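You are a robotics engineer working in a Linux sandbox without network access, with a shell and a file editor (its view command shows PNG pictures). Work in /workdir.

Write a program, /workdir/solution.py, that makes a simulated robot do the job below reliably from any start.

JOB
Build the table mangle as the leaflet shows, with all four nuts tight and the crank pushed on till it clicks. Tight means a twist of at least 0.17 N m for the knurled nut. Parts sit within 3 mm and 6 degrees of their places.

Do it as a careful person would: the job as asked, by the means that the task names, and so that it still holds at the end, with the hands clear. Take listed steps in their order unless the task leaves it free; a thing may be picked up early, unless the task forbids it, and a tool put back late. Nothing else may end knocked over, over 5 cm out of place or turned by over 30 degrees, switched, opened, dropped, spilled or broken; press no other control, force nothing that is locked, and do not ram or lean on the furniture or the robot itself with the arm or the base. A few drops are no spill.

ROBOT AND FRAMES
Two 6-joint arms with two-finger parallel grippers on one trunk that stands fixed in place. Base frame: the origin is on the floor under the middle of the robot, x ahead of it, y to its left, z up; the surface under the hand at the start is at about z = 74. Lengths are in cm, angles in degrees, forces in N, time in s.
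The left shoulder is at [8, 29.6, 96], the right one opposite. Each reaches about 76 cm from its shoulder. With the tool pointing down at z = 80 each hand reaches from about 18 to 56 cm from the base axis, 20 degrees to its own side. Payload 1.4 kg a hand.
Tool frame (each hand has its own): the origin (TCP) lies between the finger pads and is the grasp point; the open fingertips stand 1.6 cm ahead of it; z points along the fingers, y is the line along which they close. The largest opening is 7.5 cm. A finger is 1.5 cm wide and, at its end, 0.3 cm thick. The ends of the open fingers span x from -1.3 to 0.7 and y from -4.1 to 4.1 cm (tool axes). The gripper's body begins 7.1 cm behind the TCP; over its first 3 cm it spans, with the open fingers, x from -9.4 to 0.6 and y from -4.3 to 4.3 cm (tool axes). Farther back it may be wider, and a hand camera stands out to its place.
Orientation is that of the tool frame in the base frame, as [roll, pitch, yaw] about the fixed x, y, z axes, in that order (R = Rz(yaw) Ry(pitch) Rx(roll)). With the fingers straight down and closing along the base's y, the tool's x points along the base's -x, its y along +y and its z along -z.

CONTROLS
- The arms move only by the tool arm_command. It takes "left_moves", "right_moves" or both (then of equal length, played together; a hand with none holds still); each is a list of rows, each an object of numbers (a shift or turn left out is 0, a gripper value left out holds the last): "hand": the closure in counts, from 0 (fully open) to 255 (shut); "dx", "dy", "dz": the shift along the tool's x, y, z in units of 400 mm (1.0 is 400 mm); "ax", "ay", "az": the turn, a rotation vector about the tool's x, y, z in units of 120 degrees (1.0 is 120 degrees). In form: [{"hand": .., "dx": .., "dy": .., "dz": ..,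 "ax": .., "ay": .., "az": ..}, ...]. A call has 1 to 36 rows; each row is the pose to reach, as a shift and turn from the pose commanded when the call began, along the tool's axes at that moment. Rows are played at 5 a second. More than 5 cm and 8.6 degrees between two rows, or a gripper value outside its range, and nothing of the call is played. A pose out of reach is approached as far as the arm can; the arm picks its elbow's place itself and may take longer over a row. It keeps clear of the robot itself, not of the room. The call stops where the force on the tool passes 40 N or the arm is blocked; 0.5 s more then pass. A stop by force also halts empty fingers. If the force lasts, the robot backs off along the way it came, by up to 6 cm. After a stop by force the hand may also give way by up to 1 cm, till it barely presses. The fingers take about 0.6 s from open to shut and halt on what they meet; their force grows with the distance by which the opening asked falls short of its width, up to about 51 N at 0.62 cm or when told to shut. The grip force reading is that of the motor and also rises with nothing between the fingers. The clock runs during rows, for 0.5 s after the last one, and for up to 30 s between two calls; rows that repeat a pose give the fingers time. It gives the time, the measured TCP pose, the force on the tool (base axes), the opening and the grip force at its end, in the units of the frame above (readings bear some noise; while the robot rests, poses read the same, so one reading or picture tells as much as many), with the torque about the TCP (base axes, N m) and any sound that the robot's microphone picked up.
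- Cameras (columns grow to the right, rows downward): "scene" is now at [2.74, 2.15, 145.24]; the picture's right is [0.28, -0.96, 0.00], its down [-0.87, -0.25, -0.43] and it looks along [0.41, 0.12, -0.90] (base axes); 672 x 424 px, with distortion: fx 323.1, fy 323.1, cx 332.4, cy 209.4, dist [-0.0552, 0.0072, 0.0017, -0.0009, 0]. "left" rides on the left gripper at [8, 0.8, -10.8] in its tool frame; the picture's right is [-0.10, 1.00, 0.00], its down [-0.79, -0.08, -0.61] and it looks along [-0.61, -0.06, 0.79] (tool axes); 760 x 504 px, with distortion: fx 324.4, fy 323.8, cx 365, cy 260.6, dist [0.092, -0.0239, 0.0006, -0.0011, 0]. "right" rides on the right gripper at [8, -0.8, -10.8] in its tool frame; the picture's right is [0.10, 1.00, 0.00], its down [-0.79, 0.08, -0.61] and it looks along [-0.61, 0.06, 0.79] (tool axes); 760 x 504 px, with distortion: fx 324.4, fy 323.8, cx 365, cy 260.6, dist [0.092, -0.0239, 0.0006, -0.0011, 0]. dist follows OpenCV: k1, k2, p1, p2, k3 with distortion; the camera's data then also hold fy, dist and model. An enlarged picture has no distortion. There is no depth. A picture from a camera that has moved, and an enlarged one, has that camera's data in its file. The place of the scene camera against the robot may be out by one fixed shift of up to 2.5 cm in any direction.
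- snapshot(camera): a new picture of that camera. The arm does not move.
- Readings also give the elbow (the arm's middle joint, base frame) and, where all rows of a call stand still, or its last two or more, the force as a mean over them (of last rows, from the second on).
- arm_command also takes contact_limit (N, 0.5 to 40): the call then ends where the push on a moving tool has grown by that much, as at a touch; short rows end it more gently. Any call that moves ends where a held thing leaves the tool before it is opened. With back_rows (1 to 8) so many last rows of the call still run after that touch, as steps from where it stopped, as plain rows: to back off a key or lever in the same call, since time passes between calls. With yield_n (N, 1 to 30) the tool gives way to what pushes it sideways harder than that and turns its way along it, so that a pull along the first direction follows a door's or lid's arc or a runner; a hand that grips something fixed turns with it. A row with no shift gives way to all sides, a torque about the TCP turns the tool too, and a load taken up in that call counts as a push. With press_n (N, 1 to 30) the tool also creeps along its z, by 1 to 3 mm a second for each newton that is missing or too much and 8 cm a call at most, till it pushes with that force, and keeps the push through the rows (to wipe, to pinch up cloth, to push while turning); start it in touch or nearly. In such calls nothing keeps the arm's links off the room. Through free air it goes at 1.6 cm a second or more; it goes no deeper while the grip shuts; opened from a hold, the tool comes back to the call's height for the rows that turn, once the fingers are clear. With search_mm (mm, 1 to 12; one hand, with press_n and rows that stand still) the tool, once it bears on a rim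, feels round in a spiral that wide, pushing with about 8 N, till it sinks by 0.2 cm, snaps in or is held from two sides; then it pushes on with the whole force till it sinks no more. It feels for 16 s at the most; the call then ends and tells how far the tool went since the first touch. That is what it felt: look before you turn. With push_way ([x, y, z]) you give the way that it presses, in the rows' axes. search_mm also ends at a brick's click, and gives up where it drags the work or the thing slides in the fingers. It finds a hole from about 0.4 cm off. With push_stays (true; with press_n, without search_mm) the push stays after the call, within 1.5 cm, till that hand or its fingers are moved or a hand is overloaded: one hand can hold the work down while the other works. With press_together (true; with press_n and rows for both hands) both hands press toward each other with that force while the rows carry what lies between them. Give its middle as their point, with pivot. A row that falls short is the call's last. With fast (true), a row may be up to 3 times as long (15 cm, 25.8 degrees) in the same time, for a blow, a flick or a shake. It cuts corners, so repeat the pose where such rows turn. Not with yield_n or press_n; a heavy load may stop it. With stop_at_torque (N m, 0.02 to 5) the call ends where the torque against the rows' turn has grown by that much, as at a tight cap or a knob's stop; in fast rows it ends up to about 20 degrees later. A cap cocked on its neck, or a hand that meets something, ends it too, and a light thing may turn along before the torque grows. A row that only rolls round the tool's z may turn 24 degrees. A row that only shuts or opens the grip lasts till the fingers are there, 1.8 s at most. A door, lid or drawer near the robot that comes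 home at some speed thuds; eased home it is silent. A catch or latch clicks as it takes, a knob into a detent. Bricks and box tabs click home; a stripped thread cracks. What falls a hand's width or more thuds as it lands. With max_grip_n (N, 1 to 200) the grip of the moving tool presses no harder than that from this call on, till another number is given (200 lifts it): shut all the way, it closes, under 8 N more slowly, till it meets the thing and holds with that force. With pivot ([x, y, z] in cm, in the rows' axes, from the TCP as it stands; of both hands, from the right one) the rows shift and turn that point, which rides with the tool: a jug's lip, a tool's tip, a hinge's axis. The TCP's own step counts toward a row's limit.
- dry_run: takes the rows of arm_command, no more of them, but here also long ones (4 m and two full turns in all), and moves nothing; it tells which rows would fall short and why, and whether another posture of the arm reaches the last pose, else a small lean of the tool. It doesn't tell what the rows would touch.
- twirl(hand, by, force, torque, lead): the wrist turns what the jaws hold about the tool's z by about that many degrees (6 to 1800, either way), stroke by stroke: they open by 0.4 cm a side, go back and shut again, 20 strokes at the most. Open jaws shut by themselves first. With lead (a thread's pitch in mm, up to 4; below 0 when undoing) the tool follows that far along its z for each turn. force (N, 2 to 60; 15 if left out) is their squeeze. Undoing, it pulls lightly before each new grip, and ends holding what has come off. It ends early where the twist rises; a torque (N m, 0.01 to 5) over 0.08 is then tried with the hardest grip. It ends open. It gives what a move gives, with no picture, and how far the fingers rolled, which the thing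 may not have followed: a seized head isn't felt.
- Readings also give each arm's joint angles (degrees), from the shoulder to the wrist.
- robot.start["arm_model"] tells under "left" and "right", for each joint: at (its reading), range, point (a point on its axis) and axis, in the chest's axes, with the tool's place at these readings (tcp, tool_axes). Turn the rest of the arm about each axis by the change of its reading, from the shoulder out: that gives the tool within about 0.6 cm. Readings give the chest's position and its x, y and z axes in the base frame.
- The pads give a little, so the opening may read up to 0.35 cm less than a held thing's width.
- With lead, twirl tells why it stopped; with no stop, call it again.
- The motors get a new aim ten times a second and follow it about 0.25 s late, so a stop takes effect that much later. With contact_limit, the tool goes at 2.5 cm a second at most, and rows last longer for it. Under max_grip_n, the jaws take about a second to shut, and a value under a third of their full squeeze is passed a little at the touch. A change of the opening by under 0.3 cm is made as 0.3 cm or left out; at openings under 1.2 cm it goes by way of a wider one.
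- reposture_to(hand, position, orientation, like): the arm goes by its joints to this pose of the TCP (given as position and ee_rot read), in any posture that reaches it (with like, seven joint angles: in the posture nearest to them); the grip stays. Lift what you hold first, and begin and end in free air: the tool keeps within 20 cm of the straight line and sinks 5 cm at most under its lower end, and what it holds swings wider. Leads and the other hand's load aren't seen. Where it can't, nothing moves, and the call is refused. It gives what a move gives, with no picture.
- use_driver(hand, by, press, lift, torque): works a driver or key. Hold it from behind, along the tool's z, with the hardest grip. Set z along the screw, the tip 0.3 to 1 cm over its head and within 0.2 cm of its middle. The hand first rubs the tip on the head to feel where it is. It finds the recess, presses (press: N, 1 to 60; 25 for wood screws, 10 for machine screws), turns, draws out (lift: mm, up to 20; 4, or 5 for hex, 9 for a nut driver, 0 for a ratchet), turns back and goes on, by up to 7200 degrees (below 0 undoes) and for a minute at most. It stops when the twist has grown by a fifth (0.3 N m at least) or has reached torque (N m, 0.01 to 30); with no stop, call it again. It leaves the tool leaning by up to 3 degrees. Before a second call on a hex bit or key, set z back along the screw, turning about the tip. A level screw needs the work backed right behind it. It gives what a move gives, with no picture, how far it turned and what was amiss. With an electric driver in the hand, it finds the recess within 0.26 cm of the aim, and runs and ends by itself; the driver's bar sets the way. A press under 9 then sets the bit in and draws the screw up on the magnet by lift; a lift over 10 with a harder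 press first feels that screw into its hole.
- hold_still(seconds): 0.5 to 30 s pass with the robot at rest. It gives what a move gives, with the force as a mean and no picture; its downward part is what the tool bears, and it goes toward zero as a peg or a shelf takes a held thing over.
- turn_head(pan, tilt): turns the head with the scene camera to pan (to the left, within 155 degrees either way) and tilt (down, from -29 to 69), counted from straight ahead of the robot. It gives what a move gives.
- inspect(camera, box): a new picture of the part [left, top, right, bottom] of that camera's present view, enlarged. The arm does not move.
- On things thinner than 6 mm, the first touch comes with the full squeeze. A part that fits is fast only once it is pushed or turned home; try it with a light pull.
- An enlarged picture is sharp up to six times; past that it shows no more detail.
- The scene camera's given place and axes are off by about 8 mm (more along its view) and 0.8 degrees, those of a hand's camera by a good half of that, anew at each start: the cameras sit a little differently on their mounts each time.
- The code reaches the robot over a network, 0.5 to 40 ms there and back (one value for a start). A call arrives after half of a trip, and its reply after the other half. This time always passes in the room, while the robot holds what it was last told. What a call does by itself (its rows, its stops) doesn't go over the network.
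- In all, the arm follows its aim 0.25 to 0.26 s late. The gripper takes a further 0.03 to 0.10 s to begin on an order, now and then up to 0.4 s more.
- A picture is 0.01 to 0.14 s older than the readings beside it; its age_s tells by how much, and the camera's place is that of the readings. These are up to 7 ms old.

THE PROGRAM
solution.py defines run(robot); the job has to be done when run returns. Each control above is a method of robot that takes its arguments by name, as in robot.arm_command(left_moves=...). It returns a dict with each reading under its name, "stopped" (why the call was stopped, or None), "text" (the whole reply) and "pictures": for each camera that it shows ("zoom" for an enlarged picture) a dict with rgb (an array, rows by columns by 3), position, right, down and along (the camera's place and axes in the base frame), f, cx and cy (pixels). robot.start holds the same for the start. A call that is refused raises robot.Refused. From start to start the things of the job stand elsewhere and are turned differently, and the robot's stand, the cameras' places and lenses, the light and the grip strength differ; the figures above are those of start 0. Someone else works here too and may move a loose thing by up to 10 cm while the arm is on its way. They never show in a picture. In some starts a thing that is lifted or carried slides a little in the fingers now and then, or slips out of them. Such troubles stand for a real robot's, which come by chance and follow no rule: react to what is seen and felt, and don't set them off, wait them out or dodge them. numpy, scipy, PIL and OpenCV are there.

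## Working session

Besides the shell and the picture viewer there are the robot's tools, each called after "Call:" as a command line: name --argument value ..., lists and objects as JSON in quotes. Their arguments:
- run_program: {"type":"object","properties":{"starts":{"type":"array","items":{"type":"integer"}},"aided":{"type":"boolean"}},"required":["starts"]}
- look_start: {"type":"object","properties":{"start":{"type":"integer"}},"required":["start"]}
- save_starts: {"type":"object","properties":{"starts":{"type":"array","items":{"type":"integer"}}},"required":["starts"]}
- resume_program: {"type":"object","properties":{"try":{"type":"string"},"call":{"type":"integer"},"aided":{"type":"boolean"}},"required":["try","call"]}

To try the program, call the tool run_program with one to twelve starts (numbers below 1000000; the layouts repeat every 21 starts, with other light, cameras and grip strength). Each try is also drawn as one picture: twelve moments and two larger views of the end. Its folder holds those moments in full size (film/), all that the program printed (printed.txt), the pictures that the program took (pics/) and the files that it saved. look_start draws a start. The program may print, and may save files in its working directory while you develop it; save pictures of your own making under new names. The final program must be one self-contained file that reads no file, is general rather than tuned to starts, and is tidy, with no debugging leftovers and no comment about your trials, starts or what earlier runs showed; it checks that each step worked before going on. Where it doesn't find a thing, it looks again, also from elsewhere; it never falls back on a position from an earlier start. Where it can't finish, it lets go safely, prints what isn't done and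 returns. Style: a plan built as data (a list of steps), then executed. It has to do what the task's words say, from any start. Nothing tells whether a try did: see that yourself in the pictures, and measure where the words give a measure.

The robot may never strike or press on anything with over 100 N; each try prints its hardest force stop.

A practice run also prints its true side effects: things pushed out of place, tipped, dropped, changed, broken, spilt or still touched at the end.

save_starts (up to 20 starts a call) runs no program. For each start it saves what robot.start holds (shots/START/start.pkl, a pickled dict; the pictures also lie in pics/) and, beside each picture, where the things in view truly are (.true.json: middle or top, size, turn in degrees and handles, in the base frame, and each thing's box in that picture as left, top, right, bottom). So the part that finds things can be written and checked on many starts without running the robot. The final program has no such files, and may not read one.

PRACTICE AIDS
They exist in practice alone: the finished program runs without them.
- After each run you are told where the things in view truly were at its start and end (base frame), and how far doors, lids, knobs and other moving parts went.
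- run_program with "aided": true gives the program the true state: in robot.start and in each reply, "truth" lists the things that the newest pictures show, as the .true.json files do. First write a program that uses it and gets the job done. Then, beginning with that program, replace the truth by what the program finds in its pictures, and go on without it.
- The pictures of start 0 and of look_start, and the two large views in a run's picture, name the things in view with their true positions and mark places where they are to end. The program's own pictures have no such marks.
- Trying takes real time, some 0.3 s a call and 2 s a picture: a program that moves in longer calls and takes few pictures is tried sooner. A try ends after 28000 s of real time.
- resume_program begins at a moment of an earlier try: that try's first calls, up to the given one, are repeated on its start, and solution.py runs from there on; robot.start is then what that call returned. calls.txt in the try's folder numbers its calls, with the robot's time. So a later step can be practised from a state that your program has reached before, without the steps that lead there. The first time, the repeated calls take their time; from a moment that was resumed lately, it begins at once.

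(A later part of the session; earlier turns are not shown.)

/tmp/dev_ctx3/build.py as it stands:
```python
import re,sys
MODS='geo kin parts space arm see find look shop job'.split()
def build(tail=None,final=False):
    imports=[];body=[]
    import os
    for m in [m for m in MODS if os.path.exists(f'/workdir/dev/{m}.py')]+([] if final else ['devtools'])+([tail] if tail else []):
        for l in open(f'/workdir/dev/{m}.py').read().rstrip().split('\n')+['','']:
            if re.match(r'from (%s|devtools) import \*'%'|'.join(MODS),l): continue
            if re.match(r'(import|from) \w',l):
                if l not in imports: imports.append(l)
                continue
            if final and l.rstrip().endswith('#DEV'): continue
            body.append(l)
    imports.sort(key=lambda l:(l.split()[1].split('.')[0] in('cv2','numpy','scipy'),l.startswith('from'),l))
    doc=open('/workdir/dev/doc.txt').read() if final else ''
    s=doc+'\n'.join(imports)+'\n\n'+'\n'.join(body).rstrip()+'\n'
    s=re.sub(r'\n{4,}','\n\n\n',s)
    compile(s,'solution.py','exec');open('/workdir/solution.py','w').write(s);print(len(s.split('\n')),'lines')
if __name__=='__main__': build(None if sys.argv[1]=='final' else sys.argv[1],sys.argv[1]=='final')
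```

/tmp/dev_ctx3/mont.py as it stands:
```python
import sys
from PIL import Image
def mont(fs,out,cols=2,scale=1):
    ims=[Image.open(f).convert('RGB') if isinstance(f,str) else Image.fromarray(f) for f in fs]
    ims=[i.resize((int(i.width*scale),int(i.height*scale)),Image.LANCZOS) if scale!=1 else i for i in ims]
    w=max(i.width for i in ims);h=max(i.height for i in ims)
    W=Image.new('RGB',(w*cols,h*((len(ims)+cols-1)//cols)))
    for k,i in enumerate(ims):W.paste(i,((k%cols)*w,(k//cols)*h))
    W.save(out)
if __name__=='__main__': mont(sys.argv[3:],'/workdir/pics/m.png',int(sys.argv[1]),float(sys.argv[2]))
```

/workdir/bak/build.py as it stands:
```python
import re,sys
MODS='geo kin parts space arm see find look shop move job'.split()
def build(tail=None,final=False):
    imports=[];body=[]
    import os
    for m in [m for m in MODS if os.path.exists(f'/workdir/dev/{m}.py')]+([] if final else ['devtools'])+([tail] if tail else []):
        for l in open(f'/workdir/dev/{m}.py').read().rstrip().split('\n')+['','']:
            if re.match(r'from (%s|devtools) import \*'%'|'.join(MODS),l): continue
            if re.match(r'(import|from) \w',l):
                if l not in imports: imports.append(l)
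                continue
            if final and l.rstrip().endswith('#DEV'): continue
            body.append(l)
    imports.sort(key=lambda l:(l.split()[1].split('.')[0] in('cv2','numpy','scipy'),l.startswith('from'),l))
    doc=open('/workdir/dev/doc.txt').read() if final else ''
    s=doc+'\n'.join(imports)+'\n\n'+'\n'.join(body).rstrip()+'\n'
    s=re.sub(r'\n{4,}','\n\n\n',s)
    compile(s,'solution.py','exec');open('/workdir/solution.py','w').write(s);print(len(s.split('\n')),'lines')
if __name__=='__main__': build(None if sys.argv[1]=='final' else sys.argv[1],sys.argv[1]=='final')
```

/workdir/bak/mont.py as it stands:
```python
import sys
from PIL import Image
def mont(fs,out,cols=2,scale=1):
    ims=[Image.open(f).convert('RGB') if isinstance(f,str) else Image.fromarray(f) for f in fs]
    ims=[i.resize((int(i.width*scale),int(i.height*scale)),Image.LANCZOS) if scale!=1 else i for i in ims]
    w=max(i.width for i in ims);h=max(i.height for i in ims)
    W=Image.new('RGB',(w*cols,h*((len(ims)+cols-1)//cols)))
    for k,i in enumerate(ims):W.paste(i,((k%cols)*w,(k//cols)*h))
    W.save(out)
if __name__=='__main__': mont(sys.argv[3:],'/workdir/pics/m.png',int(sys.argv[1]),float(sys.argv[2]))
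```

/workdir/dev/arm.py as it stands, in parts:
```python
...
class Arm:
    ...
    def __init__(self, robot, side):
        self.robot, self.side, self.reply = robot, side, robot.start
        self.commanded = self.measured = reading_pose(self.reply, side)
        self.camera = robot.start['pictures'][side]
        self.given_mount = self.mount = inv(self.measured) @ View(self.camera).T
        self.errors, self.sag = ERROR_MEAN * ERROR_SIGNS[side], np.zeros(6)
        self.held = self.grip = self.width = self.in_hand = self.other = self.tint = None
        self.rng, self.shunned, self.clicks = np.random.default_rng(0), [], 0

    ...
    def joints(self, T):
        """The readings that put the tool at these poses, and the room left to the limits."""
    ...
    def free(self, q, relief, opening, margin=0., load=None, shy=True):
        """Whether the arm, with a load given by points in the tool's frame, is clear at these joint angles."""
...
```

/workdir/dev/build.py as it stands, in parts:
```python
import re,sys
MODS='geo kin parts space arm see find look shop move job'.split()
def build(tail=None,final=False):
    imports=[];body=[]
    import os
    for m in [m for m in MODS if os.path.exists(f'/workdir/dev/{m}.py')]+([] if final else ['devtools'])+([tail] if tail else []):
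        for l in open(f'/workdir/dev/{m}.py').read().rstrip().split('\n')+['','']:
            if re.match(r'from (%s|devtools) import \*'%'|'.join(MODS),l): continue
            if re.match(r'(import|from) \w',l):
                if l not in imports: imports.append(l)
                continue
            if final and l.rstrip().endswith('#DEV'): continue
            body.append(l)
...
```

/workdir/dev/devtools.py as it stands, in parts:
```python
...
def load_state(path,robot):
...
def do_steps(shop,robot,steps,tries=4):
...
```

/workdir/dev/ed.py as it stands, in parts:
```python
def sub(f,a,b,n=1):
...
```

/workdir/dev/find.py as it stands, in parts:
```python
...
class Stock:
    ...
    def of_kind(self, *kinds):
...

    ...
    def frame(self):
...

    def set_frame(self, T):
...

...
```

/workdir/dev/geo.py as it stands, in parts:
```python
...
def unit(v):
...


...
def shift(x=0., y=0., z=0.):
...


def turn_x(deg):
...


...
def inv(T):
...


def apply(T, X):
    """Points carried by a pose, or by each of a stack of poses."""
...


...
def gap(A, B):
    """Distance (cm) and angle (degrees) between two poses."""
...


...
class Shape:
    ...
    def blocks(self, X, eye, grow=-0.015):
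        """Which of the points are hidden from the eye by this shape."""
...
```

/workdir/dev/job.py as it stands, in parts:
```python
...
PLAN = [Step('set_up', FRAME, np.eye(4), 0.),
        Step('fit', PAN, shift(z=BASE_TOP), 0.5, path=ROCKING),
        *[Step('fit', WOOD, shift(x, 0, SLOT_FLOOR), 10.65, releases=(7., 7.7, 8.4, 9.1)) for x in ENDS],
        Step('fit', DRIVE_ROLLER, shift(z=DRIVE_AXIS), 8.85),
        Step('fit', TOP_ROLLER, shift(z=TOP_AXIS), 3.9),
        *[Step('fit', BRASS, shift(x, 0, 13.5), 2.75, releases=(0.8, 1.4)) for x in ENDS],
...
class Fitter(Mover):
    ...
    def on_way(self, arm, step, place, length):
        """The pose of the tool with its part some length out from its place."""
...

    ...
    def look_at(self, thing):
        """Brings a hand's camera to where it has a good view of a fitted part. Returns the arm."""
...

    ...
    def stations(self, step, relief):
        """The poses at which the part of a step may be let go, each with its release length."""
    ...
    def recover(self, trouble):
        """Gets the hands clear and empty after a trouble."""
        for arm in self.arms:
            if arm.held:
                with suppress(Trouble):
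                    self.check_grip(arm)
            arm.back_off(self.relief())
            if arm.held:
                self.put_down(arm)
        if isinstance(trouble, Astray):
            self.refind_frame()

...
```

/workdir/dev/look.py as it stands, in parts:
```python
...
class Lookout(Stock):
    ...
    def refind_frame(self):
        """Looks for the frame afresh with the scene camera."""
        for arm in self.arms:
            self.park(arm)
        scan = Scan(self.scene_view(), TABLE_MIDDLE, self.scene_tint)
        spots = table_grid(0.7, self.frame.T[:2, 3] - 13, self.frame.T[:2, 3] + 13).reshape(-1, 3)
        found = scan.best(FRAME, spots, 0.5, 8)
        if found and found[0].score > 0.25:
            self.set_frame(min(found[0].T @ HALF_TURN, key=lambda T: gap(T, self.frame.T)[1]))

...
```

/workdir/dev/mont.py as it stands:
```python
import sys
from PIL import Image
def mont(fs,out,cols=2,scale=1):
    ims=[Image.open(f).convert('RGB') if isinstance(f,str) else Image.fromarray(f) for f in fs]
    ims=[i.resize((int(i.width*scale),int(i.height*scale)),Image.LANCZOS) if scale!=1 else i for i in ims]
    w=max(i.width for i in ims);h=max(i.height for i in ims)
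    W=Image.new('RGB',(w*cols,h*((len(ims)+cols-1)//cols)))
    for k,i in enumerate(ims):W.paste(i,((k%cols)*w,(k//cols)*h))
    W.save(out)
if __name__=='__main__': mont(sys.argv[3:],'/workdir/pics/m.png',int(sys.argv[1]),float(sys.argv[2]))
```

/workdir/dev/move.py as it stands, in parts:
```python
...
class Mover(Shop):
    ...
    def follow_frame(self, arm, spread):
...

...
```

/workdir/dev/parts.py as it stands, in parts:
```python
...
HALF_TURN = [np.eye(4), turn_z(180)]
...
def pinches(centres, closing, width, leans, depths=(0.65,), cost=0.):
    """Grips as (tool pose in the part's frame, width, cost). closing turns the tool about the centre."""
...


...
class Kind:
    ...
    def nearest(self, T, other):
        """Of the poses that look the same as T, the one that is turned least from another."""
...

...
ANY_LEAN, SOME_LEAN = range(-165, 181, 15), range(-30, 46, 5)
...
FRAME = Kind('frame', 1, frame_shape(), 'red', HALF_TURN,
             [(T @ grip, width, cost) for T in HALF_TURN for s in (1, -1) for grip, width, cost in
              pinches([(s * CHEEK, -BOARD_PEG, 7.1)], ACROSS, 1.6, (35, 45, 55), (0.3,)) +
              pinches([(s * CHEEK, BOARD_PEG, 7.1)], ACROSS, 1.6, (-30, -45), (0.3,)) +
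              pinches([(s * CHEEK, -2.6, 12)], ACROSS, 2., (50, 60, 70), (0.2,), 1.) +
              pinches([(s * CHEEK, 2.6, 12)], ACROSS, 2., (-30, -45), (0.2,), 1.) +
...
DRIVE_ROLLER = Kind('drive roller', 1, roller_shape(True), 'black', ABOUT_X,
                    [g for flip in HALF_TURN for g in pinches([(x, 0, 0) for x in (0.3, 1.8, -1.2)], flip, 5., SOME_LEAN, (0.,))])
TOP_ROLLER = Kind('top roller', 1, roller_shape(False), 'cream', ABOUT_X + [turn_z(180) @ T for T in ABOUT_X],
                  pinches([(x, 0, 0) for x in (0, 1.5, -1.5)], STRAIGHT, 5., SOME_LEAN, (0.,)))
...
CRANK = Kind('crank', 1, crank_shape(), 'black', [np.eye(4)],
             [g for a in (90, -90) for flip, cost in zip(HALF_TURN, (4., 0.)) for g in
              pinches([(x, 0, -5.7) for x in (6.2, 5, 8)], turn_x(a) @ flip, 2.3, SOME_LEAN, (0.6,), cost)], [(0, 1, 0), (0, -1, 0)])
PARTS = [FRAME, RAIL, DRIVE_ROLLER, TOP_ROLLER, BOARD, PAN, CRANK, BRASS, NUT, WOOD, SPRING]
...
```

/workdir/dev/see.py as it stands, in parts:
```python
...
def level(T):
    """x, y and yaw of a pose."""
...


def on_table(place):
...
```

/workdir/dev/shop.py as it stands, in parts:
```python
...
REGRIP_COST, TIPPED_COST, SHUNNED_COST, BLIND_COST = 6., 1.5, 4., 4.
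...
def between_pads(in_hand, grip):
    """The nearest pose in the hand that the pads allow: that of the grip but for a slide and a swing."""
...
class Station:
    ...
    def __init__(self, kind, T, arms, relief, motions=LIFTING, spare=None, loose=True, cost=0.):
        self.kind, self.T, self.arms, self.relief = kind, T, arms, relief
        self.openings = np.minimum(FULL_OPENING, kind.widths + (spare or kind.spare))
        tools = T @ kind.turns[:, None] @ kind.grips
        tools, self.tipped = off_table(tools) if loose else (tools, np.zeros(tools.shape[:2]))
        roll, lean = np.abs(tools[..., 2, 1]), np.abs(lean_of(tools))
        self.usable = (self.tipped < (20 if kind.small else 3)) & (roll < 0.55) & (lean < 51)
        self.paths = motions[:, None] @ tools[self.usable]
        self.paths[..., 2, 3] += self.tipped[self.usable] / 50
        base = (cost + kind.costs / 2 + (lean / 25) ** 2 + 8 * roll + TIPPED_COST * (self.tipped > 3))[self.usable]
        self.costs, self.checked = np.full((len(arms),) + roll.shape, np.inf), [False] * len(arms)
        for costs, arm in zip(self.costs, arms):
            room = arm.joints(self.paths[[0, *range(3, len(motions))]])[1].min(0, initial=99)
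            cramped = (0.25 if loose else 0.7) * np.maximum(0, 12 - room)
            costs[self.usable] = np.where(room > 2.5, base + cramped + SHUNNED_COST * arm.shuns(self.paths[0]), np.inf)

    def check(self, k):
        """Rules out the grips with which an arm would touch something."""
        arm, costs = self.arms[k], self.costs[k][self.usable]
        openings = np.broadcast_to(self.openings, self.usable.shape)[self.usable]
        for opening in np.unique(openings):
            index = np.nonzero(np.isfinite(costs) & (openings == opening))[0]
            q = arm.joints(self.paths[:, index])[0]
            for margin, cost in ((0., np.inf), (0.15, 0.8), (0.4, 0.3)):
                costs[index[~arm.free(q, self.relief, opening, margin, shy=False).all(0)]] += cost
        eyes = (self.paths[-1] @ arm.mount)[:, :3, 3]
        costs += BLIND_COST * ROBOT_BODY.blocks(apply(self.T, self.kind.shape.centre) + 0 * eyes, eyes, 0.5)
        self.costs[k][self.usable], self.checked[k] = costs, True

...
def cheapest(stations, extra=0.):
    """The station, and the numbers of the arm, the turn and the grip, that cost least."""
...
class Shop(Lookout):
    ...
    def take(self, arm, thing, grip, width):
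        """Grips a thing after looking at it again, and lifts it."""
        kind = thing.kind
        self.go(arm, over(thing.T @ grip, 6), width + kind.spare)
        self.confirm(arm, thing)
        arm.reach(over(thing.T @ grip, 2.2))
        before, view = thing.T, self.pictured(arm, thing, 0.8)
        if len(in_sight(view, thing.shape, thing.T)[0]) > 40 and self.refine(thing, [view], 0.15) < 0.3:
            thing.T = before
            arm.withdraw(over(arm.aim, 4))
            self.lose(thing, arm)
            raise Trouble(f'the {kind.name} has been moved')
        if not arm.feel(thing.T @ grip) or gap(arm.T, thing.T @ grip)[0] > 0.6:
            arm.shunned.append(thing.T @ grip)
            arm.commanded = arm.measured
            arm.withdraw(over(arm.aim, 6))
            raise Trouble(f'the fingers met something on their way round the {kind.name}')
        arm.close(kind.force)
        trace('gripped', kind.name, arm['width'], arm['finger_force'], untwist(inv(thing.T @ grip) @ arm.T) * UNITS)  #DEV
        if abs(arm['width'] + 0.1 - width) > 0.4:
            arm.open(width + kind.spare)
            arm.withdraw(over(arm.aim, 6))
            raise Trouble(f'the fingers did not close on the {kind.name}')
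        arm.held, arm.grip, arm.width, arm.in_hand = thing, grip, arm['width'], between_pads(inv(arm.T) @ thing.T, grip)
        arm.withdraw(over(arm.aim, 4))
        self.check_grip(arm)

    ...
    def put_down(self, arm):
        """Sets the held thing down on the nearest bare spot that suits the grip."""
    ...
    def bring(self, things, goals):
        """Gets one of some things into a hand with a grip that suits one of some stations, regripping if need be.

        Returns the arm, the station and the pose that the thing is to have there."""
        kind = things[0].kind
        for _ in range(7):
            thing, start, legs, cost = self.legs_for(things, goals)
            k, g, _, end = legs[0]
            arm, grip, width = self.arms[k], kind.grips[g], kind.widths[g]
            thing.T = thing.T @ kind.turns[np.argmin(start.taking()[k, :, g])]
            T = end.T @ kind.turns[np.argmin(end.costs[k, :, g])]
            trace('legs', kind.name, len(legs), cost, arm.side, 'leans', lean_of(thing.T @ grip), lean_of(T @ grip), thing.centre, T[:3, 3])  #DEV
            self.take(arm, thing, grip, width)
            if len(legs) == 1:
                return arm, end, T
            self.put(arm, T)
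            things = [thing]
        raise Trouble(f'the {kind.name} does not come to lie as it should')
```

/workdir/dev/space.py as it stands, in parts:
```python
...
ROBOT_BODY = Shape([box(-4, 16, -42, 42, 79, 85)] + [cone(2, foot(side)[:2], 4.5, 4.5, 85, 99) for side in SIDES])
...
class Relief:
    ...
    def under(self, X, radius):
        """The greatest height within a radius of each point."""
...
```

```bash
cd /workdir/dev; cat h1.py; cat > t7.py <<'E'
from h1 import *
class R: start={}
shop=load_state('041_start33/state_4.pkl',R);arm=shop.left
step=PLAN[21];crank=shop.of_kind(CRANK)[0]
print(level(shop.frame.T),shop.frame.T[:3,3])
relief=shop.relief(crank)
st=shop.stations(step,relief)
station,k,turn,g=cheapest(list(st))
print(k,turn,g,station.costs[k,turn,g],station.T[:3,3],inv(shop.frame.T)@station.T)
arm=shop.arms[k]
arm.in_hand=inv(CRANK.grips[g]);place=shift(*-step.way*st[station])@inv(shop.frame.T)@station.T
for length in np.arange(0.5,10,1):
    T=shop.on_way(arm,step,place,length);q,room=arm.joints(T)
    load=apply(arm.in_hand,CRANK.skin);P=apply(T,load)
    print(length,T[:3,3],q,room,[arm.free(q,relief,2.5,m,None,False) for m in (0,.3,1.2)],[arm.free(q,relief,2.5,m,load,False) for m in (0,.3,1.2)],(P[:,2]-relief.under(P,.2)).min(), inv(shop.frame.T)[:3,:3]@(P[np.argmin(P[:,2]-relief.under(P,.2))]-shop.frame.T[:3,3]))
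E
python3 t7.py
```

```text
from devtools import *
import glob,sys
def dv(run,n):
    d='/workdir/runs/'+run;m=pickle.load(open(d+'/dbg/%03d.pkl'%n,'rb'))
    js=[(f,json.load(open(f))) for f in sorted(glob.glob(d+'/pics/*_zoom.json'))]
    ref=cv2.imread(d+'/dbg/%03d.jpg'%n).astype(float)
    c=[(np.abs(cv2.imread(f[:-4]+'png')-ref).mean(),f,j) for f,j in js if abs(j['f']-m['f'])<.6 and abs(j['cx']-m['c'][0])<.6 and abs(j['cy']-m['c'][1])<.6]
    _,f,j=min(c,key=lambda x:x[0]);v=View(dict(j,rgb=cv2.imread(f[:-4]+'png')[...,::-1]),m['T'])
    v.tool,v.items,v.width,v.file=m['tool'],m['items'],m['width'],f
    if v.tool is not None: v.cover=[(hand(v.width)[0],v.tool,.12)]
    return v
if __name__=='__main__':
  out=[]
  for run,n in [('037_start33',170),('037_start30',56),('037_start37',28),('037_start33',172),('037_start33',190),('037_start30',52)]:
    v=dv(run,n);tool_=next(t for t in (pickle.load(open('/workdir/runs/%s/dbg/%03d.pkl'%(run,k),'rb'))['tool'] for k in range(n,0,-1)) if t is not None)
    S=[box(-10, -7.3, -1.5, 1.5, -11.5, -8.6),box(-2, 7, -0.9, 0.9, -12.6, -11.2),box(6.8, 9.2, -1.8, 1.8, -12, -9.6),cone(2, (-4.4, 0), 2.8, 2.8, -14, -8.6, n=12)]
    if len(sys.argv)>1: S=eval(sys.argv[1])
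    c=v.project(apply(tool_,(3,0,-11)));k=3
    M=np.array([[k,0,250-k*c[0]],[0,k,250-k*c[1]]]);img=cv2.warpAffine((255*(v.rgb/255.)**.6).astype(np.uint8),M,(500,500),flags=cv2.INTER_CUBIC)
    for s in S:
        uv=(v.project(apply(tool_,s.corners))-c)*k+250
        for e in s.edges: cv2.line(img,tuple(int(a) for a in uv[e[0]]),tuple(int(a) for a in uv[e[1]]),(0,255,0),1,cv2.LINE_AA)
    out.append(img[...,::-1])
  cv2.imwrite('../pics/m.png',np.vstack([np.hstack(out[:3]),np.hstack(out[3:])]))
import builtins
builtins.UNITS=UNITS
builtins.trace=lambda *a,view=None,items=():print(*[round(x,2) if isinstance(x,float) else x for x in a]) if os.environ.get('V') else None
[  36.79   22.73 -109.36] [36.79 22.73 74.08]
1 0 171 0.39394722573032176 [31.65  7.95 82.18] [[ 1.  -0.  -0.  15.6]
 [ 0.   0.  -1.   0. ]
 [-0.   1.  -0.   8.2]
 [ 0.   0.   0.   1. ]]
0.5 [34.34 -1.59 82.68] [ 48.66  36.43  89.66  44.55  88.36 -19.49] 30.358484366082898 [np.True_, np.True_, np.False_] [np.False_, np.False_, np.False_] -1.8628961904733075 [17.06 -0.25  6.94]
1.5 [34.01 -2.54 82.68] [ 48.13  34.58  92.79  43.3   88.32 -20.02] 31.61274135863419 [np.True_, np.True_, np.False_] [np.False_, np.False_, np.False_] -1.7956397019779047 [17.36 -0.25  6.94]
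2.5 [33.68 -3.48 82.67] [ 47.57  32.77  95.81  42.14  88.28 -20.58] 32.81987720303119 [np.True_, np.True_, np.True_] [np.True_, np.False_, np.False_] 6.150500263146881 [26.45  4.8   7.3 ]
3.5 [33.35 -4.42 82.66] [ 46.98  31.01  98.72  41.04  88.23 -21.16] 33.98438761278296 [np.True_, np.True_, np.True_] [np.True_, np.True_, np.True_] 5.873303425623305 [21.46 -0.25  6.94]
4.5 [33.02 -5.37 82.66] [ 46.37  29.28 101.54  40.01  88.19 -21.78] 35.10995945024363 [np.True_, np.True_, np.True_] [np.True_, np.True_, np.True_] 5.872043112209553 [22.46 -0.25  6.94]
5.5 [32.69 -6.31 82.65] [ 45.73  27.58 104.26  39.04  88.14 -22.42] 36.19963678849741 [np.True_, np.True_, np.True_] [np.True_, np.True_, np.True_] 5.764896904318633 [28.88  5.7   6.93]
6.5 [32.35 -7.25 82.64] [ 45.05  25.9  106.9   38.13  88.09 -23.09] 37.25594280439149 [np.True_, np.True_, np.True_] [np.True_, np.True_, np.True_] 5.764216424889241 [29.88  5.7   6.93]
7.5 [32.02 -8.2  82.64] [ 44.34  24.24 109.46  37.28  88.04 -23.8 ] 38.2809707114453 [np.True_, np.True_, np.True_] [np.True_, np.True_, np.True_] 5.762956111475475 [30.88  5.7   6.93]
8.5 [31.69 -9.14 82.63] [ 43.6   22.6  111.95  36.49  87.99 -24.55] 39.27645248082553 [np.True_, np.True_, np.True_] [np.True_, np.True_, np.True_] 5.763481076382021 [31.88  5.7   6.93]
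9.5 [ 31.36 -10.08  82.62] [ 42.81  20.98 114.37  35.75  87.93 -25.33] 40.24381129094543 [np.True_, np.True_, np.True_] [np.True_, np.True_, np.True_] 5.764578245878425 [32.88  5.7   6.93]
```

```bash
cd /workdir; sed -n '/^c436 STATE/,/^c488/p' runs/041_start33/log.txt | cut -c1-220; ls runs/041_start33
```

```text
c436 STATE 4 t=787 real=415
c436 STEP 21 fit crank
c436 legs crank 1 9.41 left leans 30.06 29.63 [56.75 63.11 75.30] [31.65 7.95 82.18]
c440 refine crank 0.61 [0.79 -0.44 0.02] 0.40 #93
c440 confirm crank 0.63 1.00
c442 rest 0 (0.09 0.10)
c444 refine crank 0.65 [0.12 -0.08 0.07] 0.18 #94
c446 gripped crank 2.49 58.20 [-0.15 -0.01 -0.08 0.08 -0.31 -0.06]
c452 held crank 0.64 [0.14 0.00 0.16 0.06 -0.00 0.06] #95
c453 side 0.17 [0.08 0.24 -0.18 -0.06 -0.28 0.28]
c453 frame 0.00 [0.07 0.07 -0.08 0.34 -0.37 -0.00] merits [25.37 25.37 25.37 25.37 25.37] #96
c453 TROUBLE the frame is not where it was
c458 held crank 0.71 [0.15 0.01 0.19 0.03 0.24 0.08] #97
c477 legs crank 1 7.88 left leans 15.00 14.96 [56.00 15.00 75.28] [30.71 8.26 81.79]
c482 refine crank 0.61 [1.11 -0.35 0.12] 0.56 #98
c482 confirm crank 0.66 1.00
c485 refine crank 0.63 [0.12 -0.09 -0.02] 0.11 #99
c487 gripped crank 2.49 58.30 [0.12 0.04 0.07 -0.09 0.20 -0.11]
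c488 TROUBLE no free way for the left arm
calls.txt
dbg
film
film.png
log.txt
pics
printed.txt
rec.pkl
solution.py
state_1.pkl
state_2.pkl
state_21.pkl
state_22.pkl
state_3.pkl
state_4.pkl
```

```bash
cd /workdir/dev; rm -f ../pics/m.png; python3 mont.py 2 0.9 ../runs/041_start33/dbg/095.jpg ../runs/041_start33/dbg/096.jpg ../runs/041_start33/dbg/097.jpg ../runs/041_start33/dbg/092.jpg; ls ../runs/041_start33/pics | tail -32; sed -n 445,480p ../runs/041_start33/calls.txt | cut -c1-150
```

```text
563_zoom.json
563_zoom.png
569_zoom.json
569_zoom.png
573_scene.json
573_scene.png
577_zoom.json
577_zoom.png
580_zoom.json
580_zoom.png
586_zoom.json
586_zoom.png
592_zoom.json
592_zoom.png
595_zoom.json
595_zoom.png
602_zoom.json
602_zoom.png
609_zoom.json
609_zoom.png
612_zoom.json
612_zoom.png
619_zoom.json
619_zoom.png
625_zoom.json
625_zoom.png
628_zoom.json
628_zoom.png
635_zoom.json
635_zoom.png
640_scene.json
640_scene.png
445 801.8 s arm_command
446 803.3 s arm_command
447 804.6 s arm_command
448 809.9 s arm_command
449 814.8 s arm_command
450 817.9 s arm_command
451 818.9 s hold_still
452 819.0 s inspect
453 819.7 s inspect
454 822.0 s arm_command
455 829.1 s arm_command
456 830.8 s arm_command
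457 831.8 s hold_still
458 831.8 s inspect
459 834.8 s arm_command
460 835.9 s arm_command
461 837.9 s arm_command
462 842.0 s arm_command
463 845.7 s arm_command
464 848.0 s arm_command
465 849.0 s hold_still
466 852.1 s arm_command
467 853.1 s hold_still
468 853.1 s snapshot
469 853.1 s inspect
470 853.1 s inspect
471 853.2 s inspect
472 853.2 s inspect
473 853.2 s inspect
474 853.2 s inspect
475 853.3 s inspect
476 853.3 s inspect
477 853.3 s inspect
478 869.0 s arm_command
479 873.1 s arm_command
480 874.4 s arm_command
```

View /workdir/pics/m.png

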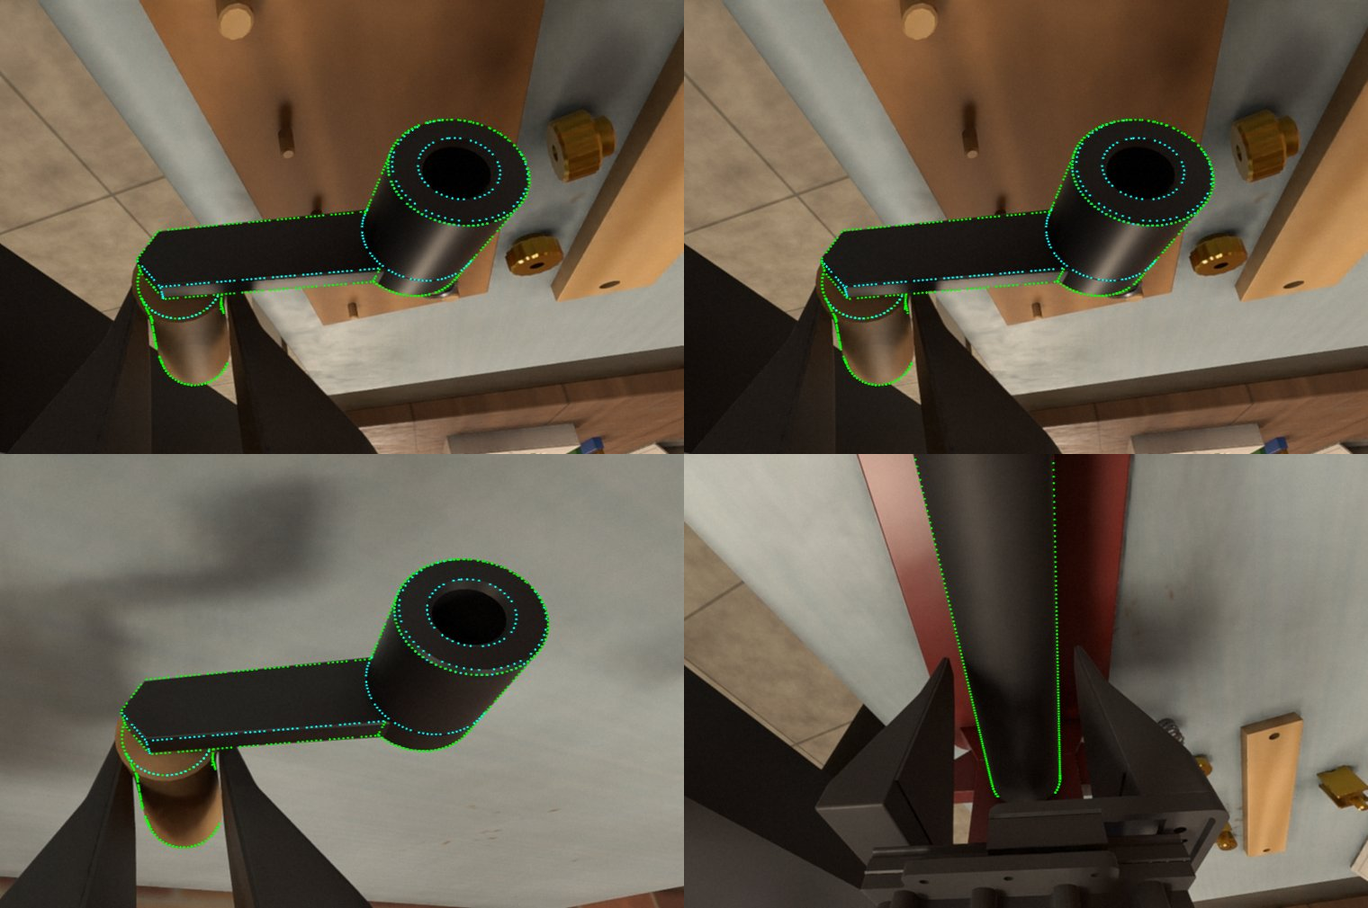

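```bash
cd /workdir/dev; cat > /tmp/e.py <<'E'
from ed import *
sub('shop.py',"""        eyes = (self.paths[-1] @ arm.mount)[:, :3, 3]
        costs += BLIND_COST * ROBOT_BODY.blocks(apply(self.T, self.kind.shape.centre) + 0 * eyes, eyes, 0.5)
""","""        cameras = self.paths[-1] @ arm.mount
        eyes = cameras[:, :3, 3]
        costs += BLIND_COST * ROBOT_BODY.blocks(apply(self.T, self.kind.shape.centre) + 0 * eyes, eyes, 0.5)
        costs[cameras[:, :3, 2] @ self.way > 0.1] = np.inf
""")
sub('shop.py',"""        \"\"\"Rules out the grips with which an arm would touch something.\"\"\"""","""        \"\"\"Rules out the grips with which an arm would touch something, or its camera would look the wrong way.\"\"\"""")
sub('shop.py',"""        self.kind, self.T, self.arms, self.relief = kind, T, arms, relief
""","""        self.kind, self.T, self.arms, self.relief, self.way = kind, T, arms, relief, unit(motions[1, :3, 3])
""")
sub('parts.py',"""for flip, cost in zip(HALF_TURN, (4., 0.)) for g in
              pinches([(x, 0, -5.7) for x in (6.2, 5, 8)], turn_x(a) @ flip, 2.3, SOME_LEAN, (0.6,), cost)]""","""for flip in HALF_TURN for g in
              pinches([(x, 0, -5.7) for x in (6.2, 5, 8)], turn_x(a) @ flip, 2.3, SOME_LEAN, (0.6,))]""")
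sub('shop.py',"""            self.take(arm, thing, grip, width)
            if len(legs) == 1:""","""            self.take(arm, thing, grip, width)
            arm.destination = T @ grip
            if len(legs) == 1:""")
sub('shop.py',"""        arm.held, arm.grip, arm.width, arm.in_hand = thing, grip, arm['width'], between_pads(inv(arm.T) @ thing.T, grip)
""","""        arm.held, arm.grip, arm.width, arm.in_hand = thing, grip, arm['width'], between_pads(inv(arm.T) @ thing.T, grip)
        arm.destination = arm.T
""")
sub('arm.py',"self.held = self.grip = self.width = self.in_hand = self.other","self.held = self.grip = self.width = self.in_hand = self.destination = self.other")
sub('job.py',"""            if arm.held:
                self.put_down(arm)
        if isinstance(trouble, Astray):
            self.refind_frame()
""","""            if arm.held:
                arm.shunned.append(arm.destination)
                self.put_down(arm)
        if isinstance(trouble, Astray):
            self.refind_frame()
            self.follow_frame(self.look_at(self.frame), 1.5)
""")
sub('look.py',"""            self.set_frame(min(found[0].T @ HALF_TURN, key=lambda T: gap(T, self.frame.T)[1]))""","""            self.set_frame(on_table(level(FRAME.nearest(found[0].T, self.frame.T))))""")
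E
PYTHONPATH=.:$PYTHONPATH python3 /tmp/e.py; cat see.py | sed -n 1,60p; grep -n "def set_frame" -A12 find.py
```

```text
from arm import *

# ---------------------------------------------------------------- finding things in pictures

# Least and greatest brightness, redness, yellowness and hue of each paint, counted from those of the table.
PAINTS = {'table': ((-0.9, -0.07, -0.09, -9), (0.6, 0.045, 0.055, 9)),
          'red': ((-1.9, 0.62, 0.2, 0), (0, 1.5, 0.8, 0.8)),
          'black': ((-3, -0.1, -0.15, -9), (-0.6, 0.28, 0.28, 9)),
          'steel': ((-3, -0.1, -0.15, -9), (-0.42, 0.24, 0.3, 9)),
          'cream': ((-0.7, 0, 0.04, 0), (0.7, 0.22, 0.32, 9)),
          'white': ((-0.6, 0.015, 0.025, 0), (0.7, 0.19, 0.21, 9)),
          'pine': ((-0.5, 0.12, 0.28, 0), (0.5, 0.35, 0.56, 9)),
          'oak': ((-0.9, 0.3, 0.4, 1.1), (0.2, 0.55, 0.75, 2)),
          'brown': ((-2, 0.25, 0.2, 0.74), (-0.25, 0.7, 0.8, 1.2)),
          'brass': ((-2, -0.1, 0.48, 1.9), (0.6, 0.75, 2.5, 99))}
PALE = ('table', 'white', 'cream')


def level(T):
    """x, y and yaw of a pose."""
    return np.array([T[0, 3], T[1, 3], heading(T[:, 0])])


def on_table(place):
    return shift(place[0], place[1], TABLE) @ turn_z(place[2])


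def raised(T, height):
    return shift(z=height) @ T


def at_height(view, shape, T, height):
    """A pose slid along the line of sight till the shape's middle is at some height."""
    ray = apply(T, shape.centre) - view.T[:3, 3]
    return shift(*ray * ((height - view.T[2, 3]) / ray[2] - 1)) @ T


def best_fit(views, shape, starts, hold, tolerance, cover=(), keep=6, fine=0.06, anchor=None):
    """Fits a shape from the most promising starting poses, held to each of them or to one anchor.

    Returns the score, the pose and its information."""
    if len(starts) > keep:
        starts = sorted(starts, key=lambda T: -edge_score(views, shape, T, tolerance, cover, 120))[:keep]
    reaches, priors = np.geomspace(3 * tolerance, 2.5 * fine, 4), [(T if anchor is None else anchor, hold) for T in starts]
    fits = [fit_pose(views, shape, T, reaches, prior, cover, 300)[0] for T, prior in zip(starts, priors)]
    k = int(np.argmax([edge_score(views, shape, T, fine, cover) for T in fits])) if len(fits) > 1 else 0
    T, information = fit_pose(views, shape, fits[k], (2.5 * fine, 1.7 * fine), priors[k], cover, 900)
    return edge_score(views, shape, T, fine, cover), T, information


def stitch(wide, pictures, f=880.):
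    """One sharp view from enlarged parts of a wide picture, evened out in brightness."""
    views, whole = [View(p) for p in pictures], View(wide)
    lo = np.min([-v.c * f / v.f for v in views], 0)
    size = tuple(int(n) for n in np.max([(v.size - 1 - v.c) * f / v.f for v in views], 0) - lo)
    total, weight = np.zeros(size[::-1] + (3,), np.float32), np.zeros(size[::-1], np.float32)
    glare = np.zeros(size[::-1], bool)
    for v in views:
        uv = np.stack(np.meshgrid(*[np.arange(10, n - 10, 6.) for n in v.size]), -1)
        a = sample(cv2.blur(v.rgb, (7, 7)), uv) + 1.
28:    def set_frame(self, T):
29-        self.frame.T = T
30-        for thing in self.things:
31-            if thing.place is not None:
32-                thing.T = T @ thing.place
33-
34-    def carry(self, T):
35-        """Moves the whole map."""
36-        for thing in self.things:
37-            thing.T = T @ thing.T
38-        self.outline = apply(T, section(self.outline, 2, TABLE))[:, :2]
39-
40-    def in_frame(self, thing):
```

```bash
cd /workdir/dev; cat > e13.py <<'E'
from devtools import *
@guarded
def run(robot):
    shop=load_state('041_start33/state_4.pkl',robot)
    do_steps(shop,robot,[21,22],4)
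E
python3 build.py e13
```

```text
3162 lines
```

Call:
resume_program --try "041_start33" --call 436 --aided true

```text
start 33: the program ran to its end; ended at 1091 s after 168 calls; force stops 0; side effects: none; picture: runs/042_start33/film.png
truly, at the start (base frame, cm): mangle frame middle [54.3, 24.5, 84.7], turned -3.0 degrees; drip pan middle [39.3, 68.5, 75.0], turned 133.0 degrees; drive roller middle [46.9, 42.9, 77.4], turned 97.0 degrees; top roller middle [44.5, 51.4, 77.4], turned -83.0 degrees; wooden bearing middle [22.4, -21.6, 75.8], turned 111.0 degrees; brass bearing middle [47.6, -14.7, 76.1], turned 93.0 degrees; coil spring middle [45.1, 4.4, 75.3], turned -30.0 degrees; feed board middle [39.5, -12.0, 74.6], turned -90.0 degrees; wooden bearing middle [52.7, 8.8, 75.1], turned 6.0 degrees; brass bearing middle [61.0, -12.1, 76.1], turned 100.0 degrees; coil spring middle [29.7, -15.5, 76.2], turned -17.0 degrees; feed board middle [54.0, -13.0, 74.6], turned -91.0 degrees; top rail middle [30.6, 19.3, 75.9], turned -96.0 degrees; knurled nut middle [34.8, -10.1, 75.1], turned 98.0 degrees; knurled nut middle [34.8, -18.9, 74.8], turned -42.0 degrees; knurled nut middle [48.9, -21.2, 74.8], turned 91.0 degrees
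truly, at the end (base frame, cm): mangle frame middle [36.8, 22.7, 84.7], turned 71.0 degrees; drip pan middle [36.7, 22.7, 76.4], turned -109.0 degrees; drive roller middle [36.4, 21.7, 82.2], turned -19.0 degrees; top roller middle [44.5, 51.4, 77.4], turned -83.0 degrees; coil spring middle [45.1, 4.4, 75.3], turned -30.0 degrees; feed board middle [39.5, -12.0, 74.6], turned -90.0 degrees; wooden bearing middle [32.7, 10.9, 80.7], turned 71.0 degrees; brass bearing middle [61.0, -12.1, 76.1], turned 100.0 degrees; coil spring middle [29.7, -15.5, 76.2], turned -17.0 degrees; feed board middle [54.0, -13.0, 74.6], turned -91.0 degrees; top rail middle [24.9, 68.7, 75.9], turned -90.0 degrees; knurled nut middle [34.8, -10.1, 75.1], turned 98.0 degrees; knurled nut middle [34.8, -18.9, 74.8], turned -42.0 degrees; knurled nut middle [48.9, -21.2, 74.8], turned 91.0 degrees; knurled nut middle [47.1, -2.6, 74.8], turned 110.0 degrees; crank middle [30.7, 4.1, 79.3], turned -19.0 degrees
```

```bash
cd /workdir; W=200 ./L 042_start33 436 2000 ' (side|refine|sided) '
```

```text
c436 STEP 21 fit crank
c436 legs crank 2 16.91 left leans 30.06 30 [56.75 63.11 75.30] [55.83 13.67 75.28]
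c440 confirm crank .62 1.00
c445 gripped crank 2.49 58.10 [-.04 -.03 -.14 .04 -.06 .01]
c450 held crank .60 [.02 .01 .16 .09 -.28 .14] #3
c453 legs crank 1 3.52 right leans 25.00 25.37 [51.00 11.00 75.28] [31.65 7.95 82.18]
c460 confirm crank .41 1.00
c465 gripped crank 2.49 57.00 [-.13 .03 -.06 -.05 -.05 -.24]
c469 held crank .54 [.26 0 -.02 -.06 .84 .01] #6
c470 frame .56 [.11 .10 -.06 .26 -.43 .06] merits [97.94 97.90 97.94 97.93 97.98] #7
c470 held crank .54 [.27 0 -.03 -.08 .90 -.01] #9
c470 frame .57 [.01 0 0 -.01 -.01 0] merits [98.28] #10
c470 align crank 4.22 .28 [4.34 .41 -.19 -.16 -.02 -1.02] 
c470 room 2.58
c473 held crank .53 [.27 0 -.04 -.16 .89 -.07] #12
c474 frame .55 [.01 -.07 0 -.06 -.06 -.02] merits [97.76] #13
c474 align crank 2.45 .08 [2.45 .16 -.07 .19 -.36 -.12] 
c475 lower 1.55 [2.15 .16 -.11 .21 -.01 -1.19] [-1.90 -4.80 1.20]
c478 held crank .54 [.29 0 -.04 -.06 .45 -.01] #15
c479 frame .55 [-.01 .20 .02 .05 .03 -.04] merits [99.82 99.84 99.84 99.81 99.79] #16
c479 held crank .54 [.29 0 -.05 -.07 .46 -.02] #18
c479 frame .56 [.02 0 0 -.03 -.02 -.03] merits [98.96] #19
c479 align crank 3.38 .22 [3.39 .13 -.17 .12 -.07 0] 
c479 room 2.46
c482 held crank .54 [.29 0 -.06 -.14 .45 -.04] #21
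c483 frame .55 [0 -.17 -.03 -.08 -.02 -.09] merits [100.22] #22
c483 align crank 2.45 .20 [2.36 -.06 .06 .21 -.40 .03] 
c486 held crank .54 [.29 0 -.06 -.13 .48 -.03] #24
c487 frame .52 [-.01 -.17 -.04 -.09 .01 -.14] merits [98.50] #25
c487 align crank 2.45 .03 [2.34 -.04 -.01 -.01 -.46 -.05] 
c488 lower 1.55 [2.13 .14 -.02 -.14 .21 -.79] [-2.30 -4.20 2.70]
c493 lower 1.55 [1.75 .08 -.06 -.10 .11 -.30] [-1.00 -1.50 -.70]
c494 lower .65 [.80 .08 -.06 -.18 -.03 -.11] [-.70 -1.80 -.90]
c495 lower .38 [.55 .05 -.06 -.17 .07 -.22] [-.90 -2.60 -1.10]
c496 held crank .54 [.30 0 -.06 -.08 -.35 -.11] #27
c497 frame .55 [-.07 -.03 .03 .03 .01 .13] merits [102.94] #28
c497 in? [.60 -.12 -.11 -.26 .04 .64]
c501 frame .64 [-.05 .01 -.07 .20 .07 .07] merits [87.21 87.40 87.15 87.18 87.41] #30
c501 fitted crank .47 [.78 -.01 .12 -.01 1.43 .70] #32
c501 verify .47 (0.81 .04 1.59)
c502   TRUE drive roller [1.26 .01 8.20] 90 tilt 90 [5.20 11.10]
c502   TRUE crank [20.10 .89 5.20] 103.00 tilt 93 [.50 9.80]
c503 STATE 21 t=887 real=394
c503 STEP 22 click crank
c503 poke right 1.33 [-.92 -.22 -.31] [.26 -.96 -.09]
c506 frame .64 [0 .08 -.29 -.20 -.23 .05] merits [40.96 38.19 37.98 38.16 37.17] #33
c510 poked 8 [-.49 .16 .12] 1.83 [3.86 .18 .28] 0
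c511 poked 14 [-.84 .68 -.51] 3.04 [13.24 3.04 .15] 0
c512 poked 20 [-2.55 1.45 1.22] 6.75 [.48 .16 1.50] 0
c513 poked 26 [-4.24 1.88 1.92] 8.71 [1.02 -.49 -.31] 0
c514 poked 31 [-4.55 2.21 2.28] 10.24 [.76 -.36 -1.30] 0
c525 frame .58 [-.18 -.23 .33 0 .44 -.03] merits [86.81 62.46 86.47 62.97 86.14] #34
c525 fitted crank .41 [.15 -.09 .04 0 -.58 .21] #36
c525 TROUBLE the crank does not click
c525 poke right 1.38 [-.93 -.19 -.31] [.27 -.93 -.24]
c532 frame .66 [.05 .18 -.34 -.06 -.27 .09] merits [38.98 38.81 38.59 38.83 24.27] #37
c536 poked 8 [-.47 .48 .29] 1.77 [2.65 .61 -1.00] 0
c537 poked 14 [-1.64 1.20 .64] 4.80 [.03 .22 -.70] 0
c538 poked 20 [-3.40 1.50 1.67] 6.71 [1.18 -.33 .40] 0
c539 poked 26 [-4.13 2.00 2.14] 8.72 [.99 -.71 -.90] 0
c540 poked 31 [-4.44 2.31 2.58] 10.61 [.93 -.53 1.20] 0
c551 frame .60 [.05 -.22 .40 .31 .43 .05] merits [86.46 89.08 66.51 67.40 85.74] #38
c551 fitted crank .47 [.09 -.13 .14 .01 1.09 -.93] #40
c551 TROUBLE the crank does not click
c551 poke right 1.40 [-.92 -.19 -.33] [.24 -.96 -.11]
c557 frame .64 [.06 .26 -.33 -.18 -.51 -.06] merits [43.54 43.61 43.58 41.72 35.94] #41
c561 poked 8 [-.40 .47 .21] 2.01 [.46 1.11 .30] 0
c562 poked 14 [-.77 .76 -.16] 2.32 [10.80 1.54 .47] 0
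c563 poked 20 [-2.27 1.46 1.28] 6.29 [-.65 1.26 -.20] 0
c564 poked 26 [-3.90 1.89 1.96] 8.28 [-.87 .97 -1.50] 0
c565 poked 31 [-4.31 2.29 2.46] 10 [.53 .29 -.70] 0
c576 frame .59 [0 -.32 .31 -.10 .54 .15] merits [118.09 117.80 101.37 75.24 117.51] #42
c576 fitted crank .38 [.11 -.08 .22 .01 1.55 -.49] #44
c576 TROUBLE the crank does not click
c576 poke right 1.27 [-.92 -.17 -.35] [.13 -.98 .15]
c583 frame .66 [-.04 .26 -.41 .02 -.50 -.13] merits [52.27 52.14 52.09 52.52 36.94] #45
c587 poked 8 [-.51 .56 .32] 1.96 [2.29 -.79 .69] 0
c588 poked 14 [-.73 .47 -.16] 1.28 [12.58 .36 .58] 0
c589 REPLY arm_command {} t: 1061.5 | heard: snap | stops so far: 1
c589 poked 20 [-.90 .55 -.51] 2.06 [17.13 .68 .17] 0
c590 poked 26 [-1.03 .71 -.74] 2.67 [21.02 2.58 -2.93] 0
c591 poked 31 [-1.10 .65 -.78] 3.13 [28.12 1.34 -3.15] 0
c602 frame .56 [.02 -.07 .42 .34 .33 .02] merits [108.42 102.20 108.77 108.24 108.54] #46
c602 fitted crank .39 [-.21 .13 .06 .04 3.12 -1.41] #48
c602 TROUBLE the crank does not click
c602 FAILED 22 the crank does not click
c603   TRUE drive roller [1.08 -.05 8.20] 90 tilt 90 [5.20 11.10]
c604 STATE 22 t=1091 real=607
c604 END real=607
```

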